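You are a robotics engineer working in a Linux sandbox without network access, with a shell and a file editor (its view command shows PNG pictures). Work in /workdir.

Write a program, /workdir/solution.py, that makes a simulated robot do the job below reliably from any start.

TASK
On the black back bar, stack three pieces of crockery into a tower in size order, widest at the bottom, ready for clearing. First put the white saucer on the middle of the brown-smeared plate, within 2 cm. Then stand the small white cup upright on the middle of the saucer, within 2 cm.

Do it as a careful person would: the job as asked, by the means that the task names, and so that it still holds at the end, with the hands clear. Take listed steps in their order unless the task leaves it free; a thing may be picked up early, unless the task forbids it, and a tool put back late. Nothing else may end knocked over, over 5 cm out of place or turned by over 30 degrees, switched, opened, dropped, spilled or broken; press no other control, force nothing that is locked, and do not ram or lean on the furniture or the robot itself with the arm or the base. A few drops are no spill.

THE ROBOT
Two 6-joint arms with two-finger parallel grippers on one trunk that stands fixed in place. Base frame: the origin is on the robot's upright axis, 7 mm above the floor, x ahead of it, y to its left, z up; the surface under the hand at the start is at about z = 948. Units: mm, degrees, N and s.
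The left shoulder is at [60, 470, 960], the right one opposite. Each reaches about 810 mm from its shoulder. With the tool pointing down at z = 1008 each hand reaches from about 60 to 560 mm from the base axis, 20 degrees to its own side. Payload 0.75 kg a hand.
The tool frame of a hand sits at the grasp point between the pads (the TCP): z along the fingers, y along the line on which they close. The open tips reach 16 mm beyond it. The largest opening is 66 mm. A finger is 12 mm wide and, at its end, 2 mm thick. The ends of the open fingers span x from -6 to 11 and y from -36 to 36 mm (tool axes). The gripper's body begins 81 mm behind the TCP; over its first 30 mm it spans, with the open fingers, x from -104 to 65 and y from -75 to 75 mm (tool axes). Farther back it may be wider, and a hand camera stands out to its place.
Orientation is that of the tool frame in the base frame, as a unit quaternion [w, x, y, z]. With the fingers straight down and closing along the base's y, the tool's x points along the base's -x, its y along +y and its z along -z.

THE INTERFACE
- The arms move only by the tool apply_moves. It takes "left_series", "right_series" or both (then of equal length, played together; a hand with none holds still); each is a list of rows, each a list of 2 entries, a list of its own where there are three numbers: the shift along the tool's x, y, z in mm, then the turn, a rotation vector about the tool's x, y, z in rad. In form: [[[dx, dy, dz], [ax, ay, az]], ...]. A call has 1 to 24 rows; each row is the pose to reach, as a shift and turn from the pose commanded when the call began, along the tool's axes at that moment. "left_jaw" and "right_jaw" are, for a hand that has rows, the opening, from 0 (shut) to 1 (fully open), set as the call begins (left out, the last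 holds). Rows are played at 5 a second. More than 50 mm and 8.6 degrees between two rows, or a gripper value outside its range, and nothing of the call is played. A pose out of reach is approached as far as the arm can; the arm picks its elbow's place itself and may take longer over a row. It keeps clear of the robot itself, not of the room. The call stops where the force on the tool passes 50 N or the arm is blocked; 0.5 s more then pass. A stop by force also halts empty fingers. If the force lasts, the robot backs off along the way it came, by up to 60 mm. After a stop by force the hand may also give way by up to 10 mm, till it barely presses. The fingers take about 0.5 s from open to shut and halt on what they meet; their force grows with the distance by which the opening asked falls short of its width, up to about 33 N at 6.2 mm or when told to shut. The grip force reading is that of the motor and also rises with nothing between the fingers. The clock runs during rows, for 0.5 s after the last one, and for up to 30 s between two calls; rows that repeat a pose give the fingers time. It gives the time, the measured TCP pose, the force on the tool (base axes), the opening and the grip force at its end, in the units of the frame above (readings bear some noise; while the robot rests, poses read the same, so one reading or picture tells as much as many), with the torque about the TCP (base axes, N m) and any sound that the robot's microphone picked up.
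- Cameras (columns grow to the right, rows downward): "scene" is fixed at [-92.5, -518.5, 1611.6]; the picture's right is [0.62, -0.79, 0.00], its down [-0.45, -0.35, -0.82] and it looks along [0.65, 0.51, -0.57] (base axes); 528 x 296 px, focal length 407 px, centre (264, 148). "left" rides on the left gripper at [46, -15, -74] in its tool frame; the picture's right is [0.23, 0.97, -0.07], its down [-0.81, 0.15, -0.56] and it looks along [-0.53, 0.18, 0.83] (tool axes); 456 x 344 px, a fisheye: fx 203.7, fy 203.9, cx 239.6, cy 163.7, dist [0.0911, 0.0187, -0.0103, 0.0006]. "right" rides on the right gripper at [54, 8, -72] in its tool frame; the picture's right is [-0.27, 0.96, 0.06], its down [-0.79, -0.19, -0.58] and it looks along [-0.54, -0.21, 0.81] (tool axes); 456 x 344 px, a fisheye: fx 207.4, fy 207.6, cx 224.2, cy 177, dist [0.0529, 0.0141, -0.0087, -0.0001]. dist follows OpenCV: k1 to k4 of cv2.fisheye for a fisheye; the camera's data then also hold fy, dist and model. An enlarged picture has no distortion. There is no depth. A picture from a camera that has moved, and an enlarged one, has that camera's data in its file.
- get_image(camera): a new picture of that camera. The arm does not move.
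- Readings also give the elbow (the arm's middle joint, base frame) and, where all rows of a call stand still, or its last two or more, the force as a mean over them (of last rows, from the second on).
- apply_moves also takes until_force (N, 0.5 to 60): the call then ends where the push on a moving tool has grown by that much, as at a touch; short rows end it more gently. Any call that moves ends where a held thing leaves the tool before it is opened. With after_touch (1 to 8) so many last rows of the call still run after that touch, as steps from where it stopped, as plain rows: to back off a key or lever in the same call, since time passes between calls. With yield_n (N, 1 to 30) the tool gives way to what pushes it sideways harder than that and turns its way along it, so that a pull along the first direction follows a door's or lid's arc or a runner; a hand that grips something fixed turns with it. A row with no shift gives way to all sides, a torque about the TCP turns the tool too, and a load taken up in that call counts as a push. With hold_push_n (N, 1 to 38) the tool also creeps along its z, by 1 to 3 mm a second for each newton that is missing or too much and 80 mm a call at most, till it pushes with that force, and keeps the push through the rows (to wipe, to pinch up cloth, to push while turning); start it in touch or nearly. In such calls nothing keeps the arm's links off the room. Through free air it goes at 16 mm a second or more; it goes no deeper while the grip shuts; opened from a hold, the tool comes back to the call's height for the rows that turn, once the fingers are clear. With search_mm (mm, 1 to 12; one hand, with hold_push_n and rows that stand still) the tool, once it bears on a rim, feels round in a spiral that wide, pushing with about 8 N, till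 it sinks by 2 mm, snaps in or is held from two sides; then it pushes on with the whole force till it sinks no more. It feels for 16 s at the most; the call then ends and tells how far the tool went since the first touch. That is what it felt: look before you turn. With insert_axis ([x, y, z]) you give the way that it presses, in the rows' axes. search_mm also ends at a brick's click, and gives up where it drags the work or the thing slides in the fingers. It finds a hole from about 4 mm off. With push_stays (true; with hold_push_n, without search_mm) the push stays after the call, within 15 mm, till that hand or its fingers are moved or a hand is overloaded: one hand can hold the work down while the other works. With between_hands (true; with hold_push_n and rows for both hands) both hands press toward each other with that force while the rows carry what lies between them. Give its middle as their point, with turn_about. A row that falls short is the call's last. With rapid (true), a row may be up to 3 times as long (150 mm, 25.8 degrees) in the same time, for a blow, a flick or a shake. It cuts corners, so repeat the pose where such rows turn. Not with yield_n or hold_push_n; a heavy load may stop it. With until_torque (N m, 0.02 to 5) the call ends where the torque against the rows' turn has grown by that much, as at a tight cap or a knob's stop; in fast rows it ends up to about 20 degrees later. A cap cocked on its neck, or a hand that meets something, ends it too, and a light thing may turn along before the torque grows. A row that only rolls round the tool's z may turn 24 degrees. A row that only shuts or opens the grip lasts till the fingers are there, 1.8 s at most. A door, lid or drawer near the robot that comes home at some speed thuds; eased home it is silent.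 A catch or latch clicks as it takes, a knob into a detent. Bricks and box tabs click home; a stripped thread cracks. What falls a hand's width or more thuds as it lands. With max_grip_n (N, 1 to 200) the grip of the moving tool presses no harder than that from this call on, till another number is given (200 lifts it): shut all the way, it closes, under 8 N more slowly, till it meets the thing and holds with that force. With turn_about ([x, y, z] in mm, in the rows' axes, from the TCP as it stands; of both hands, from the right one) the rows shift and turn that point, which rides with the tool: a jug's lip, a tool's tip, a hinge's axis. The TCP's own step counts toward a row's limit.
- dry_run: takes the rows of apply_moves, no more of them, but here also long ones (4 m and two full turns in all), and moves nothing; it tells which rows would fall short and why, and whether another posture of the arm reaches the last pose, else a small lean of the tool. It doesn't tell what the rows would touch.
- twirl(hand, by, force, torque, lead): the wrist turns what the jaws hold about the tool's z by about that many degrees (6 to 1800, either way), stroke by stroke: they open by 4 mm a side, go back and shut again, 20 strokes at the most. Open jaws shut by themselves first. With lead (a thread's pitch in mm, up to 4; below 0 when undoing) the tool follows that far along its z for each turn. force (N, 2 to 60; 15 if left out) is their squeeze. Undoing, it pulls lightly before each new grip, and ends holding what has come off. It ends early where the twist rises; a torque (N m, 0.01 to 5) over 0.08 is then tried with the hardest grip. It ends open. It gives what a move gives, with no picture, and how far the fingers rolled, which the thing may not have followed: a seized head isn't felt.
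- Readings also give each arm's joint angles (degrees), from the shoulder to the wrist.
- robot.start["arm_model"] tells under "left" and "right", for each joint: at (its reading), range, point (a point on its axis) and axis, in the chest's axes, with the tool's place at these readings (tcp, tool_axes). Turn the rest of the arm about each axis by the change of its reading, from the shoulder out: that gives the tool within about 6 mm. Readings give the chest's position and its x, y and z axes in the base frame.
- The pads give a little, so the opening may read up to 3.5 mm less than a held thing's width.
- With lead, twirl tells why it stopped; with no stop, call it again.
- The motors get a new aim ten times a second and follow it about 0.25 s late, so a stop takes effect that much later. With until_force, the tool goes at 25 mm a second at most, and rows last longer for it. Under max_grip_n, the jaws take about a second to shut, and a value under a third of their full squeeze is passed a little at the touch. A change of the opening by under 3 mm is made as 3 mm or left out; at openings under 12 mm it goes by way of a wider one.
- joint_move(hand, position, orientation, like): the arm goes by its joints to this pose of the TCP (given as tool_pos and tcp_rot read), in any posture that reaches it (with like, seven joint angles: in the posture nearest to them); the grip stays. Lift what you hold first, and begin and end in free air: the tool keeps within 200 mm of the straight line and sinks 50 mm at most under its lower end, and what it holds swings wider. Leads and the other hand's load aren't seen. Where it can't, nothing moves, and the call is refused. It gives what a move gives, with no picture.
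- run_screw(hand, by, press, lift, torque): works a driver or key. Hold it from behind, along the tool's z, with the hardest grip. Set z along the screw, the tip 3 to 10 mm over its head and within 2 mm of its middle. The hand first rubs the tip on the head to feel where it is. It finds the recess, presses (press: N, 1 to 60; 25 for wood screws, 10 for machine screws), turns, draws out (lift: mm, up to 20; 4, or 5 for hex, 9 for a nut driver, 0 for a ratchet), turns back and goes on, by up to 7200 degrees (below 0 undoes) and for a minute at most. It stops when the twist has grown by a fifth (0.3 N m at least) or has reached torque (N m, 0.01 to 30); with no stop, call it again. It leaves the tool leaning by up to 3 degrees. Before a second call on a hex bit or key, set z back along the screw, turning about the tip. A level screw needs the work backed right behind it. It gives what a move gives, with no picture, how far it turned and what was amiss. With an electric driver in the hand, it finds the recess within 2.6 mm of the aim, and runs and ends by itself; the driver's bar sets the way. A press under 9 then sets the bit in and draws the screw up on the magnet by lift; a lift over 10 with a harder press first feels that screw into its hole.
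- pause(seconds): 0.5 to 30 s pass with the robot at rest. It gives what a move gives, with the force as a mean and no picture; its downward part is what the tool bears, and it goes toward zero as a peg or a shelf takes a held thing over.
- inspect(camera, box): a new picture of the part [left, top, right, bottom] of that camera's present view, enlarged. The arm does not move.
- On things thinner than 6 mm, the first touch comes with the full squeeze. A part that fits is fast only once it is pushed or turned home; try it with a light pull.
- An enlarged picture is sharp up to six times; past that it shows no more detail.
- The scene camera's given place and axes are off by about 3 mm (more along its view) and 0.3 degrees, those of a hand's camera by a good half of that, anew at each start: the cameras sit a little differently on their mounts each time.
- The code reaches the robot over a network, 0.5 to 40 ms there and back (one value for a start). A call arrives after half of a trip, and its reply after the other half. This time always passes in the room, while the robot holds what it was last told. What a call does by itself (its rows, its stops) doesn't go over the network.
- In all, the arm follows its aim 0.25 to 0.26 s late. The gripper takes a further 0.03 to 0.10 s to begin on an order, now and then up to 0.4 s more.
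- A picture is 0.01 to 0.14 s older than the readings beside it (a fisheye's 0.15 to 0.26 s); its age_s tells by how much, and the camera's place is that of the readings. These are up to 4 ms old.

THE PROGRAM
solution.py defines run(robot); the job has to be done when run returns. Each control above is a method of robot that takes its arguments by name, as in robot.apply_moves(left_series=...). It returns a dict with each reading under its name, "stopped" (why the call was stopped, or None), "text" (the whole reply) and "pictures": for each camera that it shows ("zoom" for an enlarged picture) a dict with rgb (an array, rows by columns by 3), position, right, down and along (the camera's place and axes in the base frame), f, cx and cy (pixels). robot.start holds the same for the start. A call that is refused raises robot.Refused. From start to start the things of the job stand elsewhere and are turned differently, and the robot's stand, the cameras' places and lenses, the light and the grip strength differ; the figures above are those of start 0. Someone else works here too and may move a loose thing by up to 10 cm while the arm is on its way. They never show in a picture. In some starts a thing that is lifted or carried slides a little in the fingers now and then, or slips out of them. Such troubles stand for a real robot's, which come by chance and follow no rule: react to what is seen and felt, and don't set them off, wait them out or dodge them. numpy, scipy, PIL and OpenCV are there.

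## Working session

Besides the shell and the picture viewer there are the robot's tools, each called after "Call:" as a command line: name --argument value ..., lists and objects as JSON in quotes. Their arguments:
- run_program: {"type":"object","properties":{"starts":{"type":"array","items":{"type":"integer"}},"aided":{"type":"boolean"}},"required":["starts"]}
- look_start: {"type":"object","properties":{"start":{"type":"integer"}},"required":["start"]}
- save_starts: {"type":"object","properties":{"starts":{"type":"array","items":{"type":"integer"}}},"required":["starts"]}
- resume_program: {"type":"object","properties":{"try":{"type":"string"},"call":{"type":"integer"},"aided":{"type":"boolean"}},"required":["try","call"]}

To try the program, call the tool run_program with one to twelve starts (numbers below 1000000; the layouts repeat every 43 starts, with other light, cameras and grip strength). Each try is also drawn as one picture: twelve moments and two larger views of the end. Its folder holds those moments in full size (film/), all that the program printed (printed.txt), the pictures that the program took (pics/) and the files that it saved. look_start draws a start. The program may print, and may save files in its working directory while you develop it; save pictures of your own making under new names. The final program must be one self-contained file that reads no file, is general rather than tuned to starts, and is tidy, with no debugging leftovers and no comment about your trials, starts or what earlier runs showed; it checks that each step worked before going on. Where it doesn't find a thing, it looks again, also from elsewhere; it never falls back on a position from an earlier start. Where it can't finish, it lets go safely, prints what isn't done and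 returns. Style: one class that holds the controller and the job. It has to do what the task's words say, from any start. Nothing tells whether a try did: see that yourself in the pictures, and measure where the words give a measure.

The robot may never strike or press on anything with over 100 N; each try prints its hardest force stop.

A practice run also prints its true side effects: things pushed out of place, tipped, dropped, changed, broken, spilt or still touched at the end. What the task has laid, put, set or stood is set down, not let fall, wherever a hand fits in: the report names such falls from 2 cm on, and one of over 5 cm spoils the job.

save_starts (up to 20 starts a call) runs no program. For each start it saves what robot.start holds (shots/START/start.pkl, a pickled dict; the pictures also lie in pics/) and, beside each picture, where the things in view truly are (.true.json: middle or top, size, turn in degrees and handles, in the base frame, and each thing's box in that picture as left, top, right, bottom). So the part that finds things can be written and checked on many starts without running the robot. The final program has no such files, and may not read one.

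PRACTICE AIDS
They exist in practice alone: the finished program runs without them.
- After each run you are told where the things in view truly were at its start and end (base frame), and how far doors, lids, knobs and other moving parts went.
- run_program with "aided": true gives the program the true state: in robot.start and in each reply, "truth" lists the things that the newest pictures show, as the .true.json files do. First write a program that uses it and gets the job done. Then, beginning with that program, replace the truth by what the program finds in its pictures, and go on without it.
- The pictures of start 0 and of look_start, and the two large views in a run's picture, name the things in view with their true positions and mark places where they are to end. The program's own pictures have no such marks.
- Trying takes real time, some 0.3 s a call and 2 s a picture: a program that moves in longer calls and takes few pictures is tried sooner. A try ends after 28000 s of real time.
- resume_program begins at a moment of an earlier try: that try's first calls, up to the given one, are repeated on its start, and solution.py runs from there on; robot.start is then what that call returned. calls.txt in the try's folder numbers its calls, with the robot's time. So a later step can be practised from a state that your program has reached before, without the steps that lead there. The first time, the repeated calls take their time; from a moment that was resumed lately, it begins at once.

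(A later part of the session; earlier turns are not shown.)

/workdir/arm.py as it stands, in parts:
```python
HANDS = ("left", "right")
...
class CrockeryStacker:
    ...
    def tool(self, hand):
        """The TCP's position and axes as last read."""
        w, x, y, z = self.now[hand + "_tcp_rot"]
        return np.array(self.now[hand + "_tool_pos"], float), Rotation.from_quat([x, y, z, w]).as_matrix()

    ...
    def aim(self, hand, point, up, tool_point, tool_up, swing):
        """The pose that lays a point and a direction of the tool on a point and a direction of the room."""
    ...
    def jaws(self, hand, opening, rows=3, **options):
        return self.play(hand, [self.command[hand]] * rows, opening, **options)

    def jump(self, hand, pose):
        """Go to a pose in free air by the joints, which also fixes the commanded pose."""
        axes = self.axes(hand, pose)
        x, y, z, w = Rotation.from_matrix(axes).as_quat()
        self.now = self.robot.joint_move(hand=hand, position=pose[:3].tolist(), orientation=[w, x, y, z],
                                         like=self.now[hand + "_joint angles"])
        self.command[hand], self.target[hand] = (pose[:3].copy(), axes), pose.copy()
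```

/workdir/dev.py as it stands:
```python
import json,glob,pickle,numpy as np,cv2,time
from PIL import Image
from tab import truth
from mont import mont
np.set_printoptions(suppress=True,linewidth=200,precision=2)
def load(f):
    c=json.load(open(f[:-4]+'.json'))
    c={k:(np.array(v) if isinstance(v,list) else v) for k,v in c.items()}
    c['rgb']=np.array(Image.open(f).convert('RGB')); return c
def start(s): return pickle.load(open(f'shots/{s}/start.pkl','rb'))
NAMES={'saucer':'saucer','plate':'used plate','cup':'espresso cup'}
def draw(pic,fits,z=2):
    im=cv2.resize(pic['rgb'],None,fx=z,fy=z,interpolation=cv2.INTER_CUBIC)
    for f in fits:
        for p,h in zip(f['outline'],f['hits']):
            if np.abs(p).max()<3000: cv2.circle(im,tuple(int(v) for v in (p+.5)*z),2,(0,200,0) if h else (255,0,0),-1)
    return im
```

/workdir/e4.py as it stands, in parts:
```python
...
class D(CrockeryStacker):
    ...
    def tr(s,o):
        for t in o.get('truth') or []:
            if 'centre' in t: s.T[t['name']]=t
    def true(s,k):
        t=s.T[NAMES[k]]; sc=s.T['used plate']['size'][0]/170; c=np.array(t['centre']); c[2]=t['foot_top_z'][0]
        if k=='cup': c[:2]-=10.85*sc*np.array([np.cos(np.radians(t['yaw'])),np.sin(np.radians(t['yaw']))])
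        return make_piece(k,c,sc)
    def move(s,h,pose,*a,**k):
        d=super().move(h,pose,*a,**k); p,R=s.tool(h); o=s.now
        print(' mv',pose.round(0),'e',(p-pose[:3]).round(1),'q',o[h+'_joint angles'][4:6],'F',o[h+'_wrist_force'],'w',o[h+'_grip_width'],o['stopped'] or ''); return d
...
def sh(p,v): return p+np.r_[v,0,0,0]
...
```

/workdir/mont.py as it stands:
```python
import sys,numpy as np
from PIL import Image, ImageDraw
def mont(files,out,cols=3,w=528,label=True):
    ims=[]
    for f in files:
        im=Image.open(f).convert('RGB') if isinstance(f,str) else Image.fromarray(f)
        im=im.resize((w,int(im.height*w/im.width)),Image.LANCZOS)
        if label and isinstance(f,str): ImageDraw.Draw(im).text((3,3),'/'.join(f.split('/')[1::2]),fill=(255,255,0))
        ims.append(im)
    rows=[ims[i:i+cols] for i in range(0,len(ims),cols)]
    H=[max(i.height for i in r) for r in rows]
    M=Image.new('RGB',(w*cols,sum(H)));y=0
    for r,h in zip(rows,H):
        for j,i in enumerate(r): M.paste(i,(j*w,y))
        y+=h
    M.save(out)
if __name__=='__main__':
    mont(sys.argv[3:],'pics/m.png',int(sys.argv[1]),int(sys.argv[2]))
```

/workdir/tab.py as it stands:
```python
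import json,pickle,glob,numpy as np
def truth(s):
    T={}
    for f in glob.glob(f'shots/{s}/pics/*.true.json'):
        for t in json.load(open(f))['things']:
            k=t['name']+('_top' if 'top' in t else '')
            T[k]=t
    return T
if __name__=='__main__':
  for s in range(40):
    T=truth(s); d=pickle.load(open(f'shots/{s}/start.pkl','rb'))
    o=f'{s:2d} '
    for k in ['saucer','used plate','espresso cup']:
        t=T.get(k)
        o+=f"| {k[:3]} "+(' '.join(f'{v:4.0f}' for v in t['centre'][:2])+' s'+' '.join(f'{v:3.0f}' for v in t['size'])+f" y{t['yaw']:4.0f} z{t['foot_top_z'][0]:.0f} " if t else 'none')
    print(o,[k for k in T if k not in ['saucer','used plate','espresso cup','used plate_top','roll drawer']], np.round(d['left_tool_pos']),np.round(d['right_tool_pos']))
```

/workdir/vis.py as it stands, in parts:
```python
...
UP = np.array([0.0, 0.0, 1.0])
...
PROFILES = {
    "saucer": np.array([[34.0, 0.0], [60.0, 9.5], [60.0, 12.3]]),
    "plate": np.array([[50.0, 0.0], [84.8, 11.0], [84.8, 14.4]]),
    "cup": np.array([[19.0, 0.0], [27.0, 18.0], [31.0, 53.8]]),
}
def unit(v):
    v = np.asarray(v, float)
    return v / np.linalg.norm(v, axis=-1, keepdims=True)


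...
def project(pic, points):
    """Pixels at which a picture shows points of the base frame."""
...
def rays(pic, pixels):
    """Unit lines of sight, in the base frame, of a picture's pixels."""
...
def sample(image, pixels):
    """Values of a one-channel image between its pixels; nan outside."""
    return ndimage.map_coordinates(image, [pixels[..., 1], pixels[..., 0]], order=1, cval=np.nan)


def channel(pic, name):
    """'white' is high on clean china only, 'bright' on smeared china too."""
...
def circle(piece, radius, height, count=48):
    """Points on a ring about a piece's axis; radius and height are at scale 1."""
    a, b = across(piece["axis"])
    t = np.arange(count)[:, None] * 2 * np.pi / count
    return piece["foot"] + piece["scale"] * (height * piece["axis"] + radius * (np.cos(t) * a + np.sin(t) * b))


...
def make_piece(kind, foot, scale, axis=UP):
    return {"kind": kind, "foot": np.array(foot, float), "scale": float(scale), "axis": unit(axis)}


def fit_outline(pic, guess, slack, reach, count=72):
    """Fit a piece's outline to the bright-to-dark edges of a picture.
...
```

View /workdir/pics/m.png

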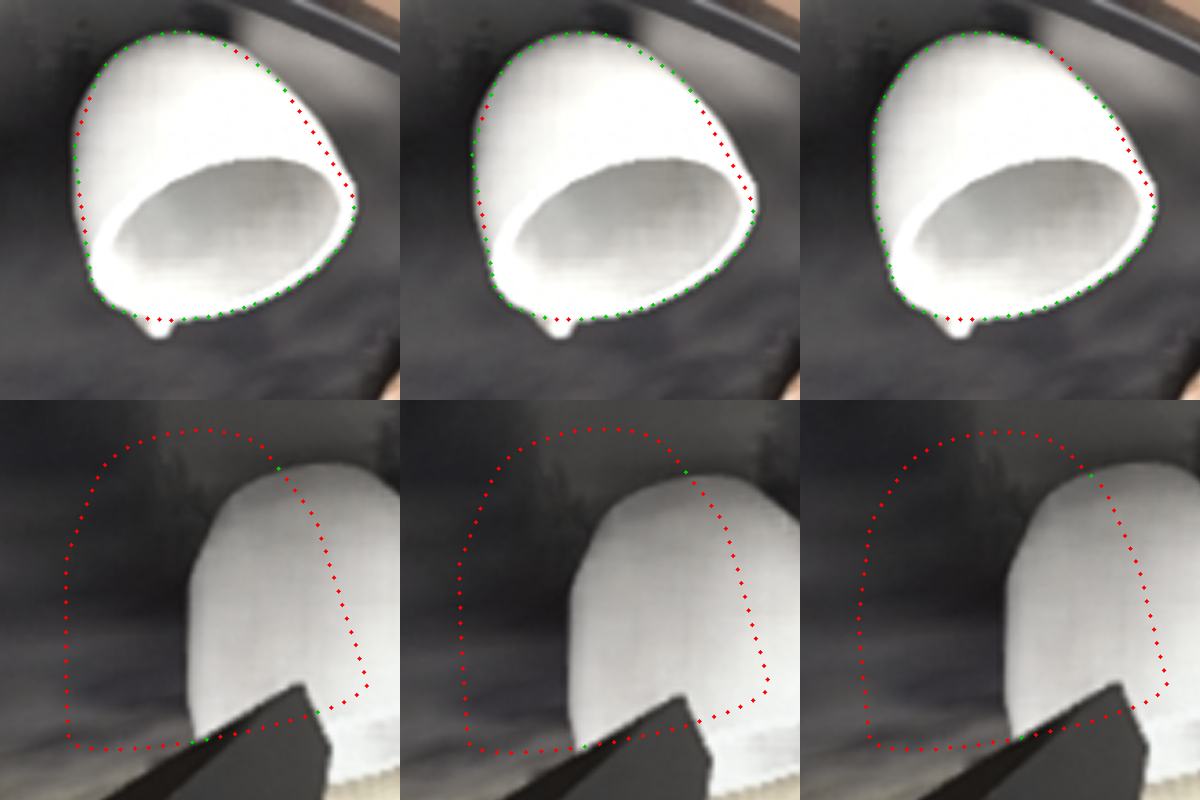

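```bash
cd /workdir; python3 - <<'E'
s=open('vis.py').read()
s=s.replace('[[19.0, 0.0], [27.0, 18.0], [31.0, 53.8]]','[[19.0, 0.0], [26.0, 12.0], [30.2, 31.0], [31.0, 53.8]]')
s+='''

def ring_centres(pic, height, radius, near, within, count):
    """Likely centres of a bright level ring at a height, best first, as (votes, x, y)."""
    if "edges" not in pic:
        grey = channel(pic, "red")
        rows, columns = np.nonzero(cv2.Canny(grey.astype(np.uint8), 60, 120, L2gradient=True))
        uphill = unit(np.stack([ndimage.gaussian_filter(grey, 1.0, order=order)[rows, columns] + 1e-6
                                for order in ((0, 1), (1, 0))], 1))
        at = np.stack([columns, rows], 1)
        pic["edges"] = rays(pic, [at, at + uphill[:, ::-1] * [1, -1], at + uphill])
    sight = pic["edges"][:, (pic["edges"][..., 2] < -0.1).all(0)]
    point, along, inward = pic["position"][:2] + sight[..., :2] * (height - pic["position"][2]) / sight[..., 2:]
    length = np.linalg.norm(along - point, axis=1)
    normal = (along - point)[:, ::-1] * [1, -1] / length[:, None]
    votes = point + radius * normal * np.sign((normal * (inward - point)).sum(1))[:, None]
    bins = [near[i] + np.arange(-within, within + 4.0, 4.0) for i in (0, 1)]
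    tally = np.histogram2d(votes[:, 0], votes[:, 1], bins, weights=np.minimum(length / radius, 0.2))[0]
    tally = ndimage.gaussian_filter(tally, 0.6 + radius / 80)
    i, j = np.nonzero((tally == ndimage.maximum_filter(tally, 9)) & (tally > 0.012))
    return sorted(zip(tally[i, j], bins[0][i] + 2, bins[1][j] + 2), reverse=True)[:count]


def colours(pic, piece):
    """Colours on rings across a piece's top, from its middle outward: rings by places by RGB."""
    radius, top = PROFILES[piece["kind"]][-1]
    rings = np.array([circle(piece, radius * part, top - 5 * (1 - part), 36) for part in np.linspace(0.05, 0.9, 18)])
    at = project(pic, rings)
    return np.nan_to_num(np.stack([sample(channel(pic, name), at) for name in ("red", "green", "blue")], -1))


def features(pic, piece):
    rgb = colours(pic, piece) + 1
    lit = rgb[..., 0] > 0.5 * np.percentile(rgb[..., 0], 90)
    grey = rgb.min(-1)
    white = rgb[grey >= np.percentile(grey, 88)].mean(0)
    red, green, blue = np.moveaxis(rgb / white, -1, 0)
    warm = (red - blue) / red
    return dict(level=white.mean(), tint=np.ptp(white) / white.max(), lit=lit.mean(), brown=(warm[lit] > 0.07).mean(),
                orange=(warm > 0.5)[:9].mean(), ring=np.percentile((green - red) * lit, 60, axis=1).max())


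def search(pic, kind, level, scale, near, within, slack, count=6):
    """Pieces of a kind standing at a level near a place, best first."""
    radius, top = PROFILES[kind][-1] * scale
    found = []
    for votes, x, y in ring_centres(pic, level + top, radius, near, within, count):
        piece = fit_outline(pic, make_piece(kind, [x, y, level], scale), slack, 0.25 * radius + 3)
        if piece["support"] > 0.35:
            found.append(dict(piece, votes=votes, **features(pic, piece)))
    return sorted(found, key=lambda piece: -piece["support"])
'''
open('vis.py','w').write(s)
E
cat >> dev.py <<'E'
def tfoot(T,kind):
    t=T.get(NAMES[kind])
    if not t: return None
    sc=T['saucer']['size'][0]/120.3; c=np.array(t['centre']); c[2]=t['foot_top_z'][0]
    if kind=='cup': c[:2]-=10.85*sc*np.array([np.cos(np.radians(t['yaw'])),np.sin(np.radians(t['yaw']))])
    return c
E
cat > t3.py <<'E'
from dev import *; from vis import *
R={}
F=['support','strain','votes','size','contrast','level','tint','lit','brown','orange','ring']
for s in range(40):
    T=truth(s); d=start(s); k=T['saucer']['size'][0]/120.3; z=T['saucer']['foot_top_z'][0]
    for cam,p in d['pictures'].items():
        for kind in NAMES:
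            c=tfoot(T,kind)
            if c is None: continue
            fs=search(p,kind,z,k,[500,0],800,(12,.1,.1,.02),8) if cam=='scene' else search(p,kind,z,k,d[cam+'_tool_pos'][:2]+np.array([130,0]),220,(15,15,4,1e-4))
            got=False
            for f in fs:
                ok=np.linalg.norm(f['foot']-c)<(22 if cam=='scene' else 45); got|=ok
                R.setdefault((cam=='scene',kind,bool(ok)),[]).append([s]+[f[x] for x in F])
            if cam=='scene' and not got: print('miss',s,kind)
print(F)
for key in sorted(R):
    A=np.array(R[key]); print(key,len(A))
    if key[2]: print(np.percentile(A[:,1:],[0,10,50,90,100],axis=0))
    else: print(A[np.argsort(-A[:,1])][:7])
E
time python3 t3.py
```

```text
miss 5 cup
miss 13 cup
miss 29 cup
['support', 'strain', 'votes', 'size', 'contrast', 'level', 'tint', 'lit', 'brown', 'orange', 'ring']
(False, 'cup', False) 18
[[ 10.     0.46   0.34   0.18  16.26  91.43 192.49   0.22   1.     0.02   0.     0.02]
 [ 32.     0.46   0.5    0.22  20.59 128.83 241.68   0.07   1.     0.58   0.    -0.02]
 [  8.     0.43   0.28   0.2   15.5  136.46 244.92   0.09   1.     0.45   0.    -0.  ]
 [  6.     0.39   0.57   0.23  27.61  84.6  228.73   0.09   1.     0.     0.     0.  ]
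 [ 13.     0.39   0.14   0.36  23.61  53.81 217.83   0.24   1.     0.68   0.    -0.02]
 [ 17.     0.39   1.26   0.22  16.08 141.17 255.     0.     1.     0.     0.     0.01]
 [ 36.     0.39   0.22   0.2   13.29  77.45 137.8    0.29   1.     0.03   0.     0.14]]
(False, 'cup', True) 29
[[  0.4    0.07   0.19  14.88  90.01 150.49   0.     0.41   0.     0.    -0.  ]
 [  0.76   0.19   0.21  16.17 116.93 230.82   0.     0.98   0.     0.    -0.  ]
 [  0.96   0.34   0.44  19.23 140.   246.91   0.04   1.     0.     0.     0.  ]
 [  0.97   1.56   0.63  25.07 163.93 255.78   0.06   1.     0.2    0.     0.01]
 [  1.     2.39   0.78  27.6  175.14 255.9    0.18   1.     0.28   0.     0.03]]
(False, 'plate', False) 16
[[ 21.     1.     0.67   0.27  41.45 136.57 247.51   0.     1.     0.52   0.11   0.26]
 [ 24.     1.     0.46   0.39  57.13 159.47 229.55   0.02   0.95   0.6    0.77   0.08]
 [ 17.     1.     0.43   0.41  37.43 135.74 253.08   0.03   1.     0.52   0.71   0.18]
 [ 25.     0.92   0.48   0.39  62.19 172.32 255.62   0.     0.92   0.51   0.8    0.04]
 [ 32.     0.88   0.72   0.28  54.25 130.37 212.85   0.1    0.91   0.56   0.78   0.08]
 [ 34.     0.82   0.61   0.29  51.55 161.09 246.86   0.1    0.62   0.35   0.22   0.28]
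 [ 22.     0.56   1.73   0.09  37.69 143.85 223.17   0.11   0.89   0.74   0.    -0.01]]
(False, 'plate', True) 45
[[  0.36   0.07   0.03  28.45 107.41 192.56   0.     0.13   0.01   0.    -0.04]
 [  0.47   0.18   0.12  35.15 122.68 225.92   0.     0.33   0.22   0.    -0.03]
 [  0.72   0.41   0.2   42.2  142.61 244.88   0.05   0.84   0.49   0.     0.  ]
 [  0.94   1.18   0.27  55.08 162.04 255.77   0.11   1.     0.7    0.     0.  ]
 [  1.     1.73   0.37  65.74 179.09 255.88   0.19   1.     0.73   0.     0.02]]
(False, 'saucer', False) 12
[[  8.     0.46   1.18   0.11  23.08  86.26 235.29   0.14   1.     0.68   0.    -0.02]
 [ 31.     0.44   1.33   0.12  28.84 152.78 254.51   0.01   1.     0.7    0.    -0.01]
 [ 28.     0.42   1.2    0.1   26.79 132.88 249.57   0.03   0.92   0.57   0.    -0.  ]
 [ 24.     0.42   1.44   0.1   27.54 143.07 250.39   0.04   0.83   0.47   0.     0.  ]
 [  2.     0.39   0.43   0.11  23.48 128.6  247.93   0.04   1.     0.45   0.    -0.  ]
 [ 15.     0.38   0.43   0.07  22.61  59.03 161.01   0.08   1.     0.     0.     0.01]
 [  5.     0.36   0.36   0.11  21.92  21.67 128.74   0.52   0.74   0.62   0.     0.01]]
(False, 'saucer', True) 26
[[  0.67   0.11   0.16  25.56  97.74 217.71   0.     0.79   0.     0.    -0.  ]
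 [  0.85   0.21   0.33  26.87 110.33 236.25   0.     0.97   0.     0.     0.  ]
 [  0.99   0.51   0.42  30.62 128.49 253.45   0.02   1.     0.     0.     0.  ]
 [  1.     0.91   0.53  42.85 151.78 255.96   0.05   1.     0.     0.     0.  ]
 [  1.     1.13   0.57  49.59 155.45 255.98   0.06   1.     0.04   0.     0.01]]
(True, 'cup', False) 26
[[  5.     0.92   0.48   0.3    8.72 136.   224.77   0.01   1.     0.     0.     0.  ]
 [ 38.     0.54   0.34   0.36  15.46  30.1  182.86   0.55   0.95   0.     0.     0.  ]
 [ 13.     0.46   1.27   0.29   6.86  40.31  64.66   0.04   1.     0.     0.     0.02]
 [  4.     0.44   0.01   0.25   8.56 191.73 254.14   0.02   1.     0.     0.     0.  ]
 [ 18.     0.43   0.34   0.18   8.21  93.35 200.3    0.05   0.98   0.     0.     0.  ]
 [ 15.     0.43   0.28   0.19   9.85  56.85 130.41   0.25   1.     0.     0.     0.07]
 [ 26.     0.42   1.07   0.21   8.53  27.27 154.95   0.67   1.     0.75   0.     0.04]]
(True, 'cup', True) 40
[[  0.51   0.02   0.21   6.62  66.24 180.06   0.     1.     0.     0.    -0.01]
 [  0.87   0.09   0.27   8.2  121.53 192.02   0.01   1.     0.     0.    -0.  ]
 [  0.93   0.24   0.42  10.63 157.01 225.34   0.03   1.     0.     0.     0.  ]
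 [  0.97   0.52   0.56  15.75 180.54 252.89   0.07   1.     0.02   0.     0.02]
 [  0.97   2.48   0.59  17.64 198.49 255.83   0.09   1.     0.58   0.     0.03]]
(True, 'plate', False) 34
[[  6.     1.     0.23   0.29  19.84 153.27 239.88   0.03   1.     0.53   0.55   0.08]
 [ 13.     1.     0.38   0.26   9.85 152.7  232.87   0.05   1.     0.58   0.4    0.02]
 [ 25.     1.     0.21   0.27  15.06 175.1  245.49   0.03   1.     0.58   0.5    0.06]
 [ 21.     1.     0.36   0.3   17.49 161.12 240.98   0.02   1.     0.54   0.62   0.07]
 [ 26.     1.     0.33   0.23  15.23 170.6  233.71   0.05   1.     0.57   0.61   0.07]
 [ 24.     1.     0.29   0.27  14.82 160.85 255.39   0.     1.     0.56   0.57   0.02]
 [ 37.     0.89   0.57   0.23  18.55 152.24 245.01   0.05   1.     0.54   0.     0.08]]
(True, 'plate', True) 38
[[  0.5    0.06   0.14  12.98 130.05 181.71   0.     0.67   0.02   0.    -0.05]
 [  0.74   0.1    0.2   15.51 146.24 213.95   0.01   0.85   0.31   0.    -0.03]
 [  0.94   0.22   0.28  22.96 164.97 243.35   0.04   1.     0.58   0.    -0.01]
 [  1.     0.39   0.34  31.5  181.09 254.81   0.13   1.     0.72   0.     0.  ]
 [  1.     0.5    0.36  39.3  191.35 255.96   0.16   1.     0.76   0.     0.01]]
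(True, 'saucer', False) 39
[[  9.     0.53   0.35   0.15   7.67  42.21 118.01   0.07   1.     0.     0.     0.  ]
 [ 35.     0.51   0.69   0.12  14.09  65.54 158.15   0.22   0.97   0.4    0.     0.11]
 [  6.     0.49   0.27   0.14   7.75  70.68 177.56   0.04   1.     0.     0.    -0.  ]
 [  3.     0.49   0.11   0.14   9.41  43.49 116.54   0.04   0.99   0.07   0.     0.01]
 [ 13.     0.49   0.09   0.14   7.65  47.17 122.8    0.41   0.58   0.16   0.     0.06]
 [ 15.     0.44   0.19   0.09  13.33  51.48 135.93   0.24   0.98   0.16   0.     0.11]
 [  6.     0.44   0.13   0.12   7.55  58.11 181.97   0.05   1.     0.     0.    -0.  ]]
(True, 'saucer', True) 40
[[  0.39   0.06   0.13   8.54 123.92 221.1    0.     0.29   0.     0.    -0.  ]
 [  0.83   0.14   0.35  12.31 144.39 236.89   0.     0.99   0.     0.     0.  ]
 [  1.     0.26   0.44  16.77 164.83 249.37   0.02   1.     0.     0.     0.  ]
 [  1.     0.52   0.51  21.09 187.75 255.9    0.06   1.     0.     0.     0.01]
 [  1.     0.91   0.55  26.24 202.97 255.97   0.09   1.     0.     0.     0.01]]
real	1m10.381s
user	1m9.994s
sys	0m0.126s
```

```bash
cd /workdir; sed -n '1,/^def run/p' e4.py | sed '$d' > dbg.py; cat > e5.py <<'E'
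def run(robot):
    np.set_printoptions(suppress=True,linewidth=200)
    b=D(robot); b.move=lambda *a,**k:CrockeryStacker.move(b,*a,**k); b.tr(robot.start); b.T.setdefault('used plate',{'size':[177]}); C=b.true('cup'); k=C['scale']; z=C['foot'][2]
    for h in HANDS: b.jump(h,np.r_[300,b.shoulder[h][1],max(z+200,1150),0,0,0])
    h='right'
    def at(C,t,fw,side,hh,tp):
        t=np.radians(t); tu=np.array([-np.sin(t),0,-np.cos(t)])
        d=(C['foot']-b.shoulder[h])*[1,1,0]; n=C['axis']; d=unit(d-UP*(d@n)/n[2])
        return b.aim(h,C['foot']+d*fw+np.cross(n,d)*side+n*hh,n,np.array([0,0,tp*1.]),tu,0)
    def log(tag):
        o=robot.get_image(camera=h); b.tr(o); t=b.T['espresso cup']; print('  ',tag,b.true('cup')['foot'][:2].round(),t['centre'][2],'yaw',t['yaw'],'tilt',t['tilt'],'w',b.now[h+'_grip_width'],'ez',(b.tool(h)[0][2]-b.target[h][2]).round(1),b.now['stopped'] or '')
    for n,(mode,t,off) in enumerate([('o',55,0),('o',55,3),('o',55,-3),('o',60,0),('r',35,(18,8)),('r',48,(16,12)),('r',60,(12,15))]):
        for back,tl in ((150,35),(90,45)):
            b.move(h,at(C,tl,0,0,30,back),opening=66); p=robot.get_image(camera=h)['pictures'][h]
            C=search(p,'cup',C['foot'][2],k,C['foot'],130,(15,15,4,1e-4))[0]
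            lo,hi=C['outline'].min(0)-20,C['outline'].max(0)+20
            zp=robot.inspect(camera=h,box=[int(v) for v in np.clip([*lo,*hi],0,[456,344,456,344])])['pictures']['zoom']
            C2=fit_outline(zp,C,(5,5,3,1e-4),5)
            print(mode,t,off,C['foot'].round(1),np.degrees(C['axis'][:2]).round(1),round(C['support'],2),'zoom',C2['foot'].round(1),np.degrees(C2['axis'][:2]).round(1),round(C2['support'],2))
        if mode=='o':
            b.move(h,at(C,t,-45,off,30,4),10); b.move(h,at(C,t,0,off,25,4),4)
        else:
            D_,fw=off
            b.move(h,at(C,t,fw,-27*k,54*k+15,16),10,opening=38); b.move(h,at(C,t,fw,-27*k,54*k-D_,16),4)
        log('in'); b.jaws(h,0,6,max_grip_n=25); log('shut'); p0=b.target[h]
        b.move(h,sh(p0,UP*25),5); log('up'); b.move(h,p0,4,free=False); b.jaws(h,66 if mode=='o' else 38); log('open')
        b.move(h,at(C,t,-45,off,30,4) if mode=='o' else sh(p0,UP*45),5); log('out')
E
cat vis.py arm.py dbg.py e5.py > solution.py
```

```text
(no output)
```

Call:
run_program --starts '[18]' --aided true

```text
start 18: the program ran to its end; ended at 145 s after 128 calls; force stops 0; side effects: the hand isn't clear of cup; picture: runs/008_start18/film.png
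truly, at the start (base frame, mm): saucer middle [603.0, 350.0, 984.0], turned 101.0 degrees; used plate top [489.0, 98.0, 985.0], turned 166.0 degrees; espresso cup middle [615.0, -133.0, 1005.0], turned -11.0 degrees
truly, at the end (base frame, mm): saucer middle [603.0, 350.0, 984.0], turned 101.0 degrees; used plate top [489.0, 98.0, 985.0], turned 166.0 degrees; espresso cup middle [757.0, -153.0, 1005.0], turned -21.0 degrees; used plate middle [489.0, 98.0, 985.0], turned -14.0 degrees; roll drawer middle [533.0, 300.0, 832.0], slid to 0.0 (shut 0.0, open 379.0)
truly, parts that move: roll drawer slides from 0 (shut) to 379 (open) mm: 0 at the start, 0 to 0 on the way, 0 at the end
lt 0 w 66.1 ez 3.5 
o 55 -3 [ 652.8 -157.2  978.6] [-0.4 -1.2] 0.94 zoom [ 653.  -156.7  977.8] [-0.4 -1.5] 0.74
o 55 -3 [ 653.1 -158.7  978.2] [-1.  -1.7] 1.0 zoom [ 653.2 -158.9  978.5] [-1.3 -2.1] 0.83
   in [ 651. -160.] 1005.0 yaw -18.0 tilt 0 w 66.1 ez -0.4 
   shut [ 653. -162.] 1005.0 yaw -19.0 tilt 0 w 57.4 ez -0.5 
   up [ 652. -161.] 1029.0 yaw -19.0 tilt 0 w 57.4 ez -1.9 
   open [ 653. -162.] 1005.0 yaw -16.0 tilt 0 w 66.1 ez -0.5 
   out [ 653. -162.] 1005.0 yaw -16.0 tilt 0 w 66.1 ez 0.8 
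o 60 0 [ 654.2 -159.4  978.5] [-0.  -1.3] 0.96 zoom [ 654.9 -159.2  977.9] [ 0.  -1.5] 0.75
o 60 0 [ 655.7 -161.5  977.5] [-1.  -1.6] 1.0 zoom [ 655.9 -161.1  978.3] [-1.4 -2.1] 0.79
   in [ 653. -162.] 1005.0 yaw -16.0 tilt 0 w 66.1 ez 0.8 
   shut [ 653. -159.] 1005.0 yaw -16.0 tilt 0 w 58.1 ez 1.0 
   up [ 651. -159.] 1028.0 yaw -16.0 tilt 0 w 58.1 ez -1.0 
   open [ 652. -159.] 1005.0 yaw -16.0 tilt 0 w 66.1 ez 1.4 
   out [ 652. -159.] 1005.0 yaw -16.0 tilt 0 w 66.1 ez -0.7 
r 35 (18, 8) [ 652.9 -157.2  978.6] [-0.2 -0.9] 0.94 zoom [ 653.2 -156.3  977.9] [-0.3 -1.6] 0.79
r 35 (18, 8) [ 653.9 -158.7  978.8] [-1.2 -2. ] 1.0 zoom [ 654.  -158.7  978.5] [-1.3 -2. ] 0.81
   in [ 652. -159.] 1005.0 yaw -16.0 tilt 0 w 38.4 ez -1.9 
   shut [ 650. -163.] 1006.0 yaw -11.0 tilt 1 w 9.9 ez -1.7 
   up [ 650. -162.] 1026.0 yaw -11.0 tilt 1 w 9.9 ez -6.5 
   open [ 648. -156.] 1005.0 yaw -15.0 tilt 0 w 38.0 ez -1.0 
   out [ 648. -156.] 1005.0 yaw -15.0 tilt 0 w 38.0 ez -1.4 
r 48 (16, 12) [ 649.2 -154.9  978.2] [-0.3 -1.3] 0.93 zoom [ 650.1 -154.2  978.4] [-1. -2.] 0.74
r 48 (16, 12) [ 650.3 -156.   978.3] [-1.  -2.1] 1.0 zoom [ 649.9 -156.1  978.7] [-1.2 -2.2] 0.89
   in [ 695. -150.] 1005.0 yaw -14.0 tilt 0 w 39.1 ez -27.6 
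   shut [ 695. -150.] 1005.0 yaw -14.0 tilt 0 w 0.0 ez -31.4 
   up [ 695. -150.] 1005.0 yaw -14.0 tilt 0 w 0.0 ez -20.0 
   open [ 695. -150.] 1005.0 yaw -14.0 tilt 0 w 38.0 ez -20.9 
   out [ 695. -150.] 1005.0 yaw -14.0 tilt 0 w 38.0 ez -23.0 
r 60 (12, 15) [ 696.4 -149.5  979. ] [-0.3 -1.3] 0.97 zoom [ 697.8 -148.6  977.9] [-0.9 -1.8] 0.78
r 60 (12, 15) [ 697.8 -150.4  979. ] [-0.9 -2.1] 1.0 zoom [ 697.5 -150.4  978.7] [-1.5 -2.3] 0.93
   in [ 745. -150.] 1005.0 yaw -20.0 tilt 0 w 38.4 ez -23.2 
   shut [ 745. -149.] 1005.0 yaw -20.0 tilt 0 w 0.0 ez -25.9 
   up [ 746. -149.] 1005.0 yaw -21.0 tilt 0 w 0.0 ez -21.1 
   open [ 746. -149.] 1005.0 yaw -21.0 tilt 0 w 38.0 ez -24.4 
   out [ 746. -149.] 1005.0 yaw -21.0 tilt 0 w 38.0 ez -18.1
```

```bash
cd /workdir; head -14 runs/008_start18/printed.txt; P=runs/008_start18/pics; python3 mont.py 4 390 $(ls $P/*right.png | sed -n '3p;10p;17,19p;38p') $(ls $P/*zoom.png | sed -n '1,2p')
```

```text
o 55 0 [ 605.6 -127.7  978.5] [ 0.3 -1.3] 0.93 zoom [ 605.1 -127.8  978.1] [ 0.2 -1.5] 0.72
o 55 0 [ 606. -130.  978.] [-0.9 -1.9] 1.0 zoom [ 606.4 -129.6  978.1] [-1.3 -2.4] 0.75
   in [ 604. -131.] 1005.0 yaw -11.0 tilt 0 w 66.1 ez -4.7 
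   shut [ 604. -130.] 1005.0 yaw -11.0 tilt 0 w 54.7 ez -5.0 
   up [ 605. -129.] 1028.0 yaw -11.0 tilt 0 w 54.7 ez -6.9 
   open [ 604. -123.] 1005.0 yaw -18.0 tilt 0 w 65.7 ez -2.8 
   out [ 604. -123.] 1005.0 yaw -18.0 tilt 0 w 65.7 ez 2.3 
o 55 3 [ 605.4 -120.8  978.2] [-0.3 -0.6] 0.93 zoom [ 605.7 -120.1  977.9] [-0.3 -1.4] 0.72
o 55 3 [ 654.5 -164.2  976.7] [-1.1 -1.8] 0.83 zoom [ 654.2 -164.2  976.9] [-1.5 -1.9] 0.88
   in [ 653. -164.] 1005.0 yaw -18.0 tilt 0 w 65.7 ez -1.9 
   shut [ 651. -158.] 1005.0 yaw -18.0 tilt 0 w 55.9 ez -1.0 
   up [ 652. -160.] 1029.0 yaw -18.0 tilt 0 w 55.9 ez -2.9 
   open [ 651. -160.] 1005.0 yaw -18.0 tilt 0 w 66.1 ez -1.8 
   out [ 651. -160.] 1005.0 yaw -18.0 tilt 0 w 66.1 ez 3.5 
```

View /workdir/pics/m.png

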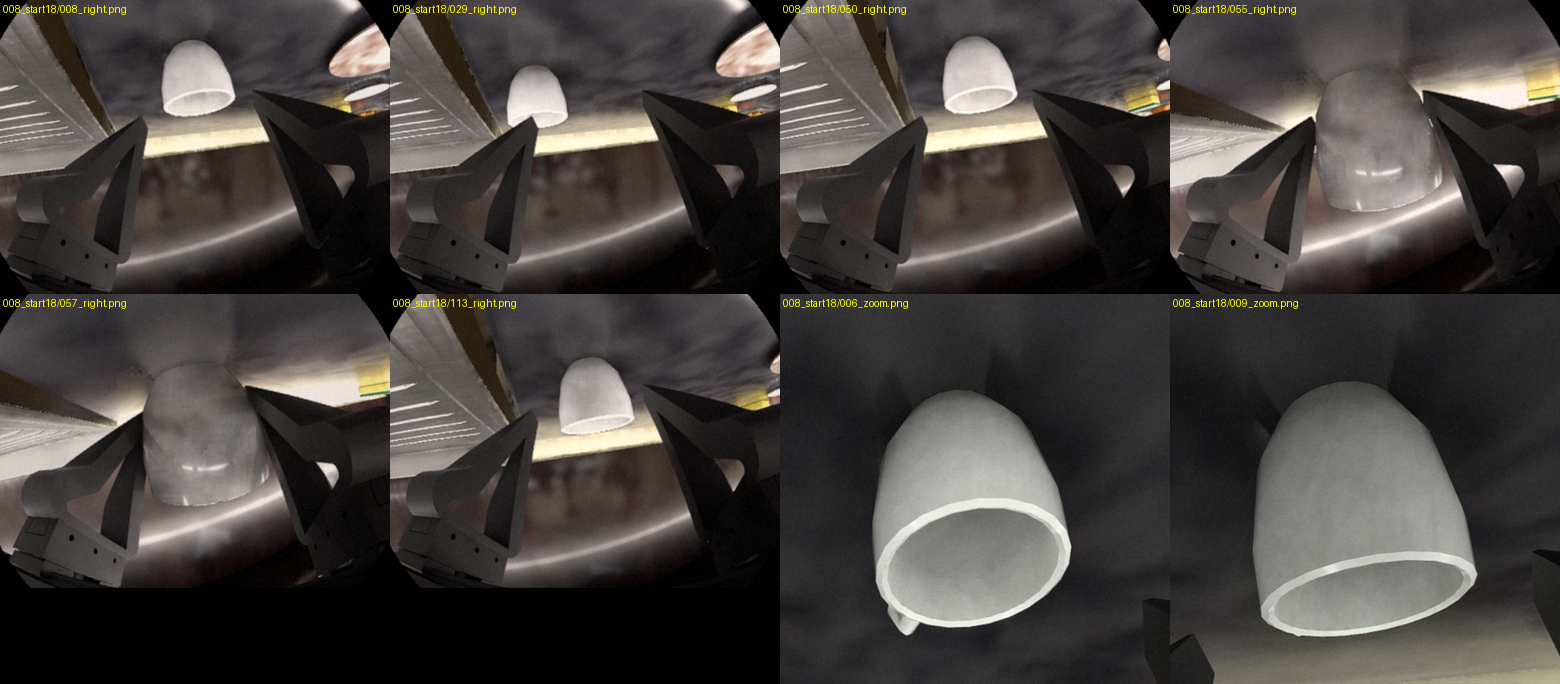

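```bash
cd /workdir; sed -n '88,104p' runs/008_start18/calls.txt | tr '\n' ';'; P=runs/008_start18/pics; for f in $(ls $P/*right.json | sed -n '31,40p'); do echo $f $(cut -c1-120 $f); done; ls runs/008_start18/film | tr '\n' ' '; python3 mont.py 3 500 $(ls runs/008_start18/film/* | tail -3)
```

```text
88 100.6 s apply_moves;89 101.9 s apply_moves;90 101.9 s get_image;91 104.0 s apply_moves;92 104.0 s get_image;93 105.8 s apply_moves;94 105.8 s get_image;95 106.0 s inspect;96 107.4 s apply_moves;97 107.5 s get_image;98 107.8 s inspect;99 110.1 s apply_moves;100 112.5 s apply_moves;101 112.5 s get_image;102 115.2 s apply_moves;103 115.2 s get_image;104 117.2 s apply_moves;runs/008_start18/pics/092_right.json {"position": [510.9, -217.5, 1085.7], "right": [-0.2596, 0.9481, 0.1837], "down": [0.1421, -0.1506, 0.9783], "along": [0
runs/008_start18/pics/097_right.json {"position": [582.2, -209.3, 1056.6], "right": [-0.171, 0.9719, 0.1614], "down": [0.2706, -0.1112, 0.9563], "along": [0.
runs/008_start18/pics/099_right.json {"position": [580.7, -210.0, 1057.0], "right": [-0.1746, 0.9714, 0.1609], "down": [0.2745, -0.1088, 0.9554], "along": [0
runs/008_start18/pics/101_right.json {"position": [581.4, -208.2, 1078.4], "right": [-0.1775, 0.9711, 0.1592], "down": [0.2855, -0.104, 0.9528], "along": [0.
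runs/008_start18/pics/105_right.json {"position": [579.5, -208.2, 1057.1], "right": [-0.1802, 0.9705, 0.1599], "down": [0.2705, -0.1075, 0.9567], "along": [0
runs/008_start18/pics/107_right.json {"position": [575.7, -209.5, 1100.8], "right": [-0.1819, 0.9699, 0.1616], "down": [0.258, -0.1116, 0.9597], "along": [0.
runs/008_start18/pics/109_right.json {"position": [495.0, -225.6, 1123.2], "right": [-0.2122, 0.9657, 0.1496], "down": [0.3076, -0.0793, 0.9482], "along": [0
runs/008_start18/pics/113_right.json {"position": [506.9, -215.5, 1061.9], "right": [-0.2524, 0.9499, 0.1842], "down": [0.163, -0.1458, 0.9758], "along": [0.
runs/008_start18/pics/118_right.json {"position": [574.8, -208.3, 1012.2], "right": [-0.2181, 0.9544, 0.2035], "down": [0.0987, -0.1859, 0.9777], "along": [0
runs/008_start18/pics/120_right.json {"position": [573.7, -207.1, 1009.0], "right": [-0.22, 0.9542, 0.2028], "down": [0.105, -0.1836, 0.9774], "along": [0.96
00_0s.png 01_14s.png 02_27s.png 03_41s.png 04_55s.png 05_67s.png 06_81s.png 07_94s.png 08_106s.png 09_119s.png 10_133s.png 11_145s.png 
```

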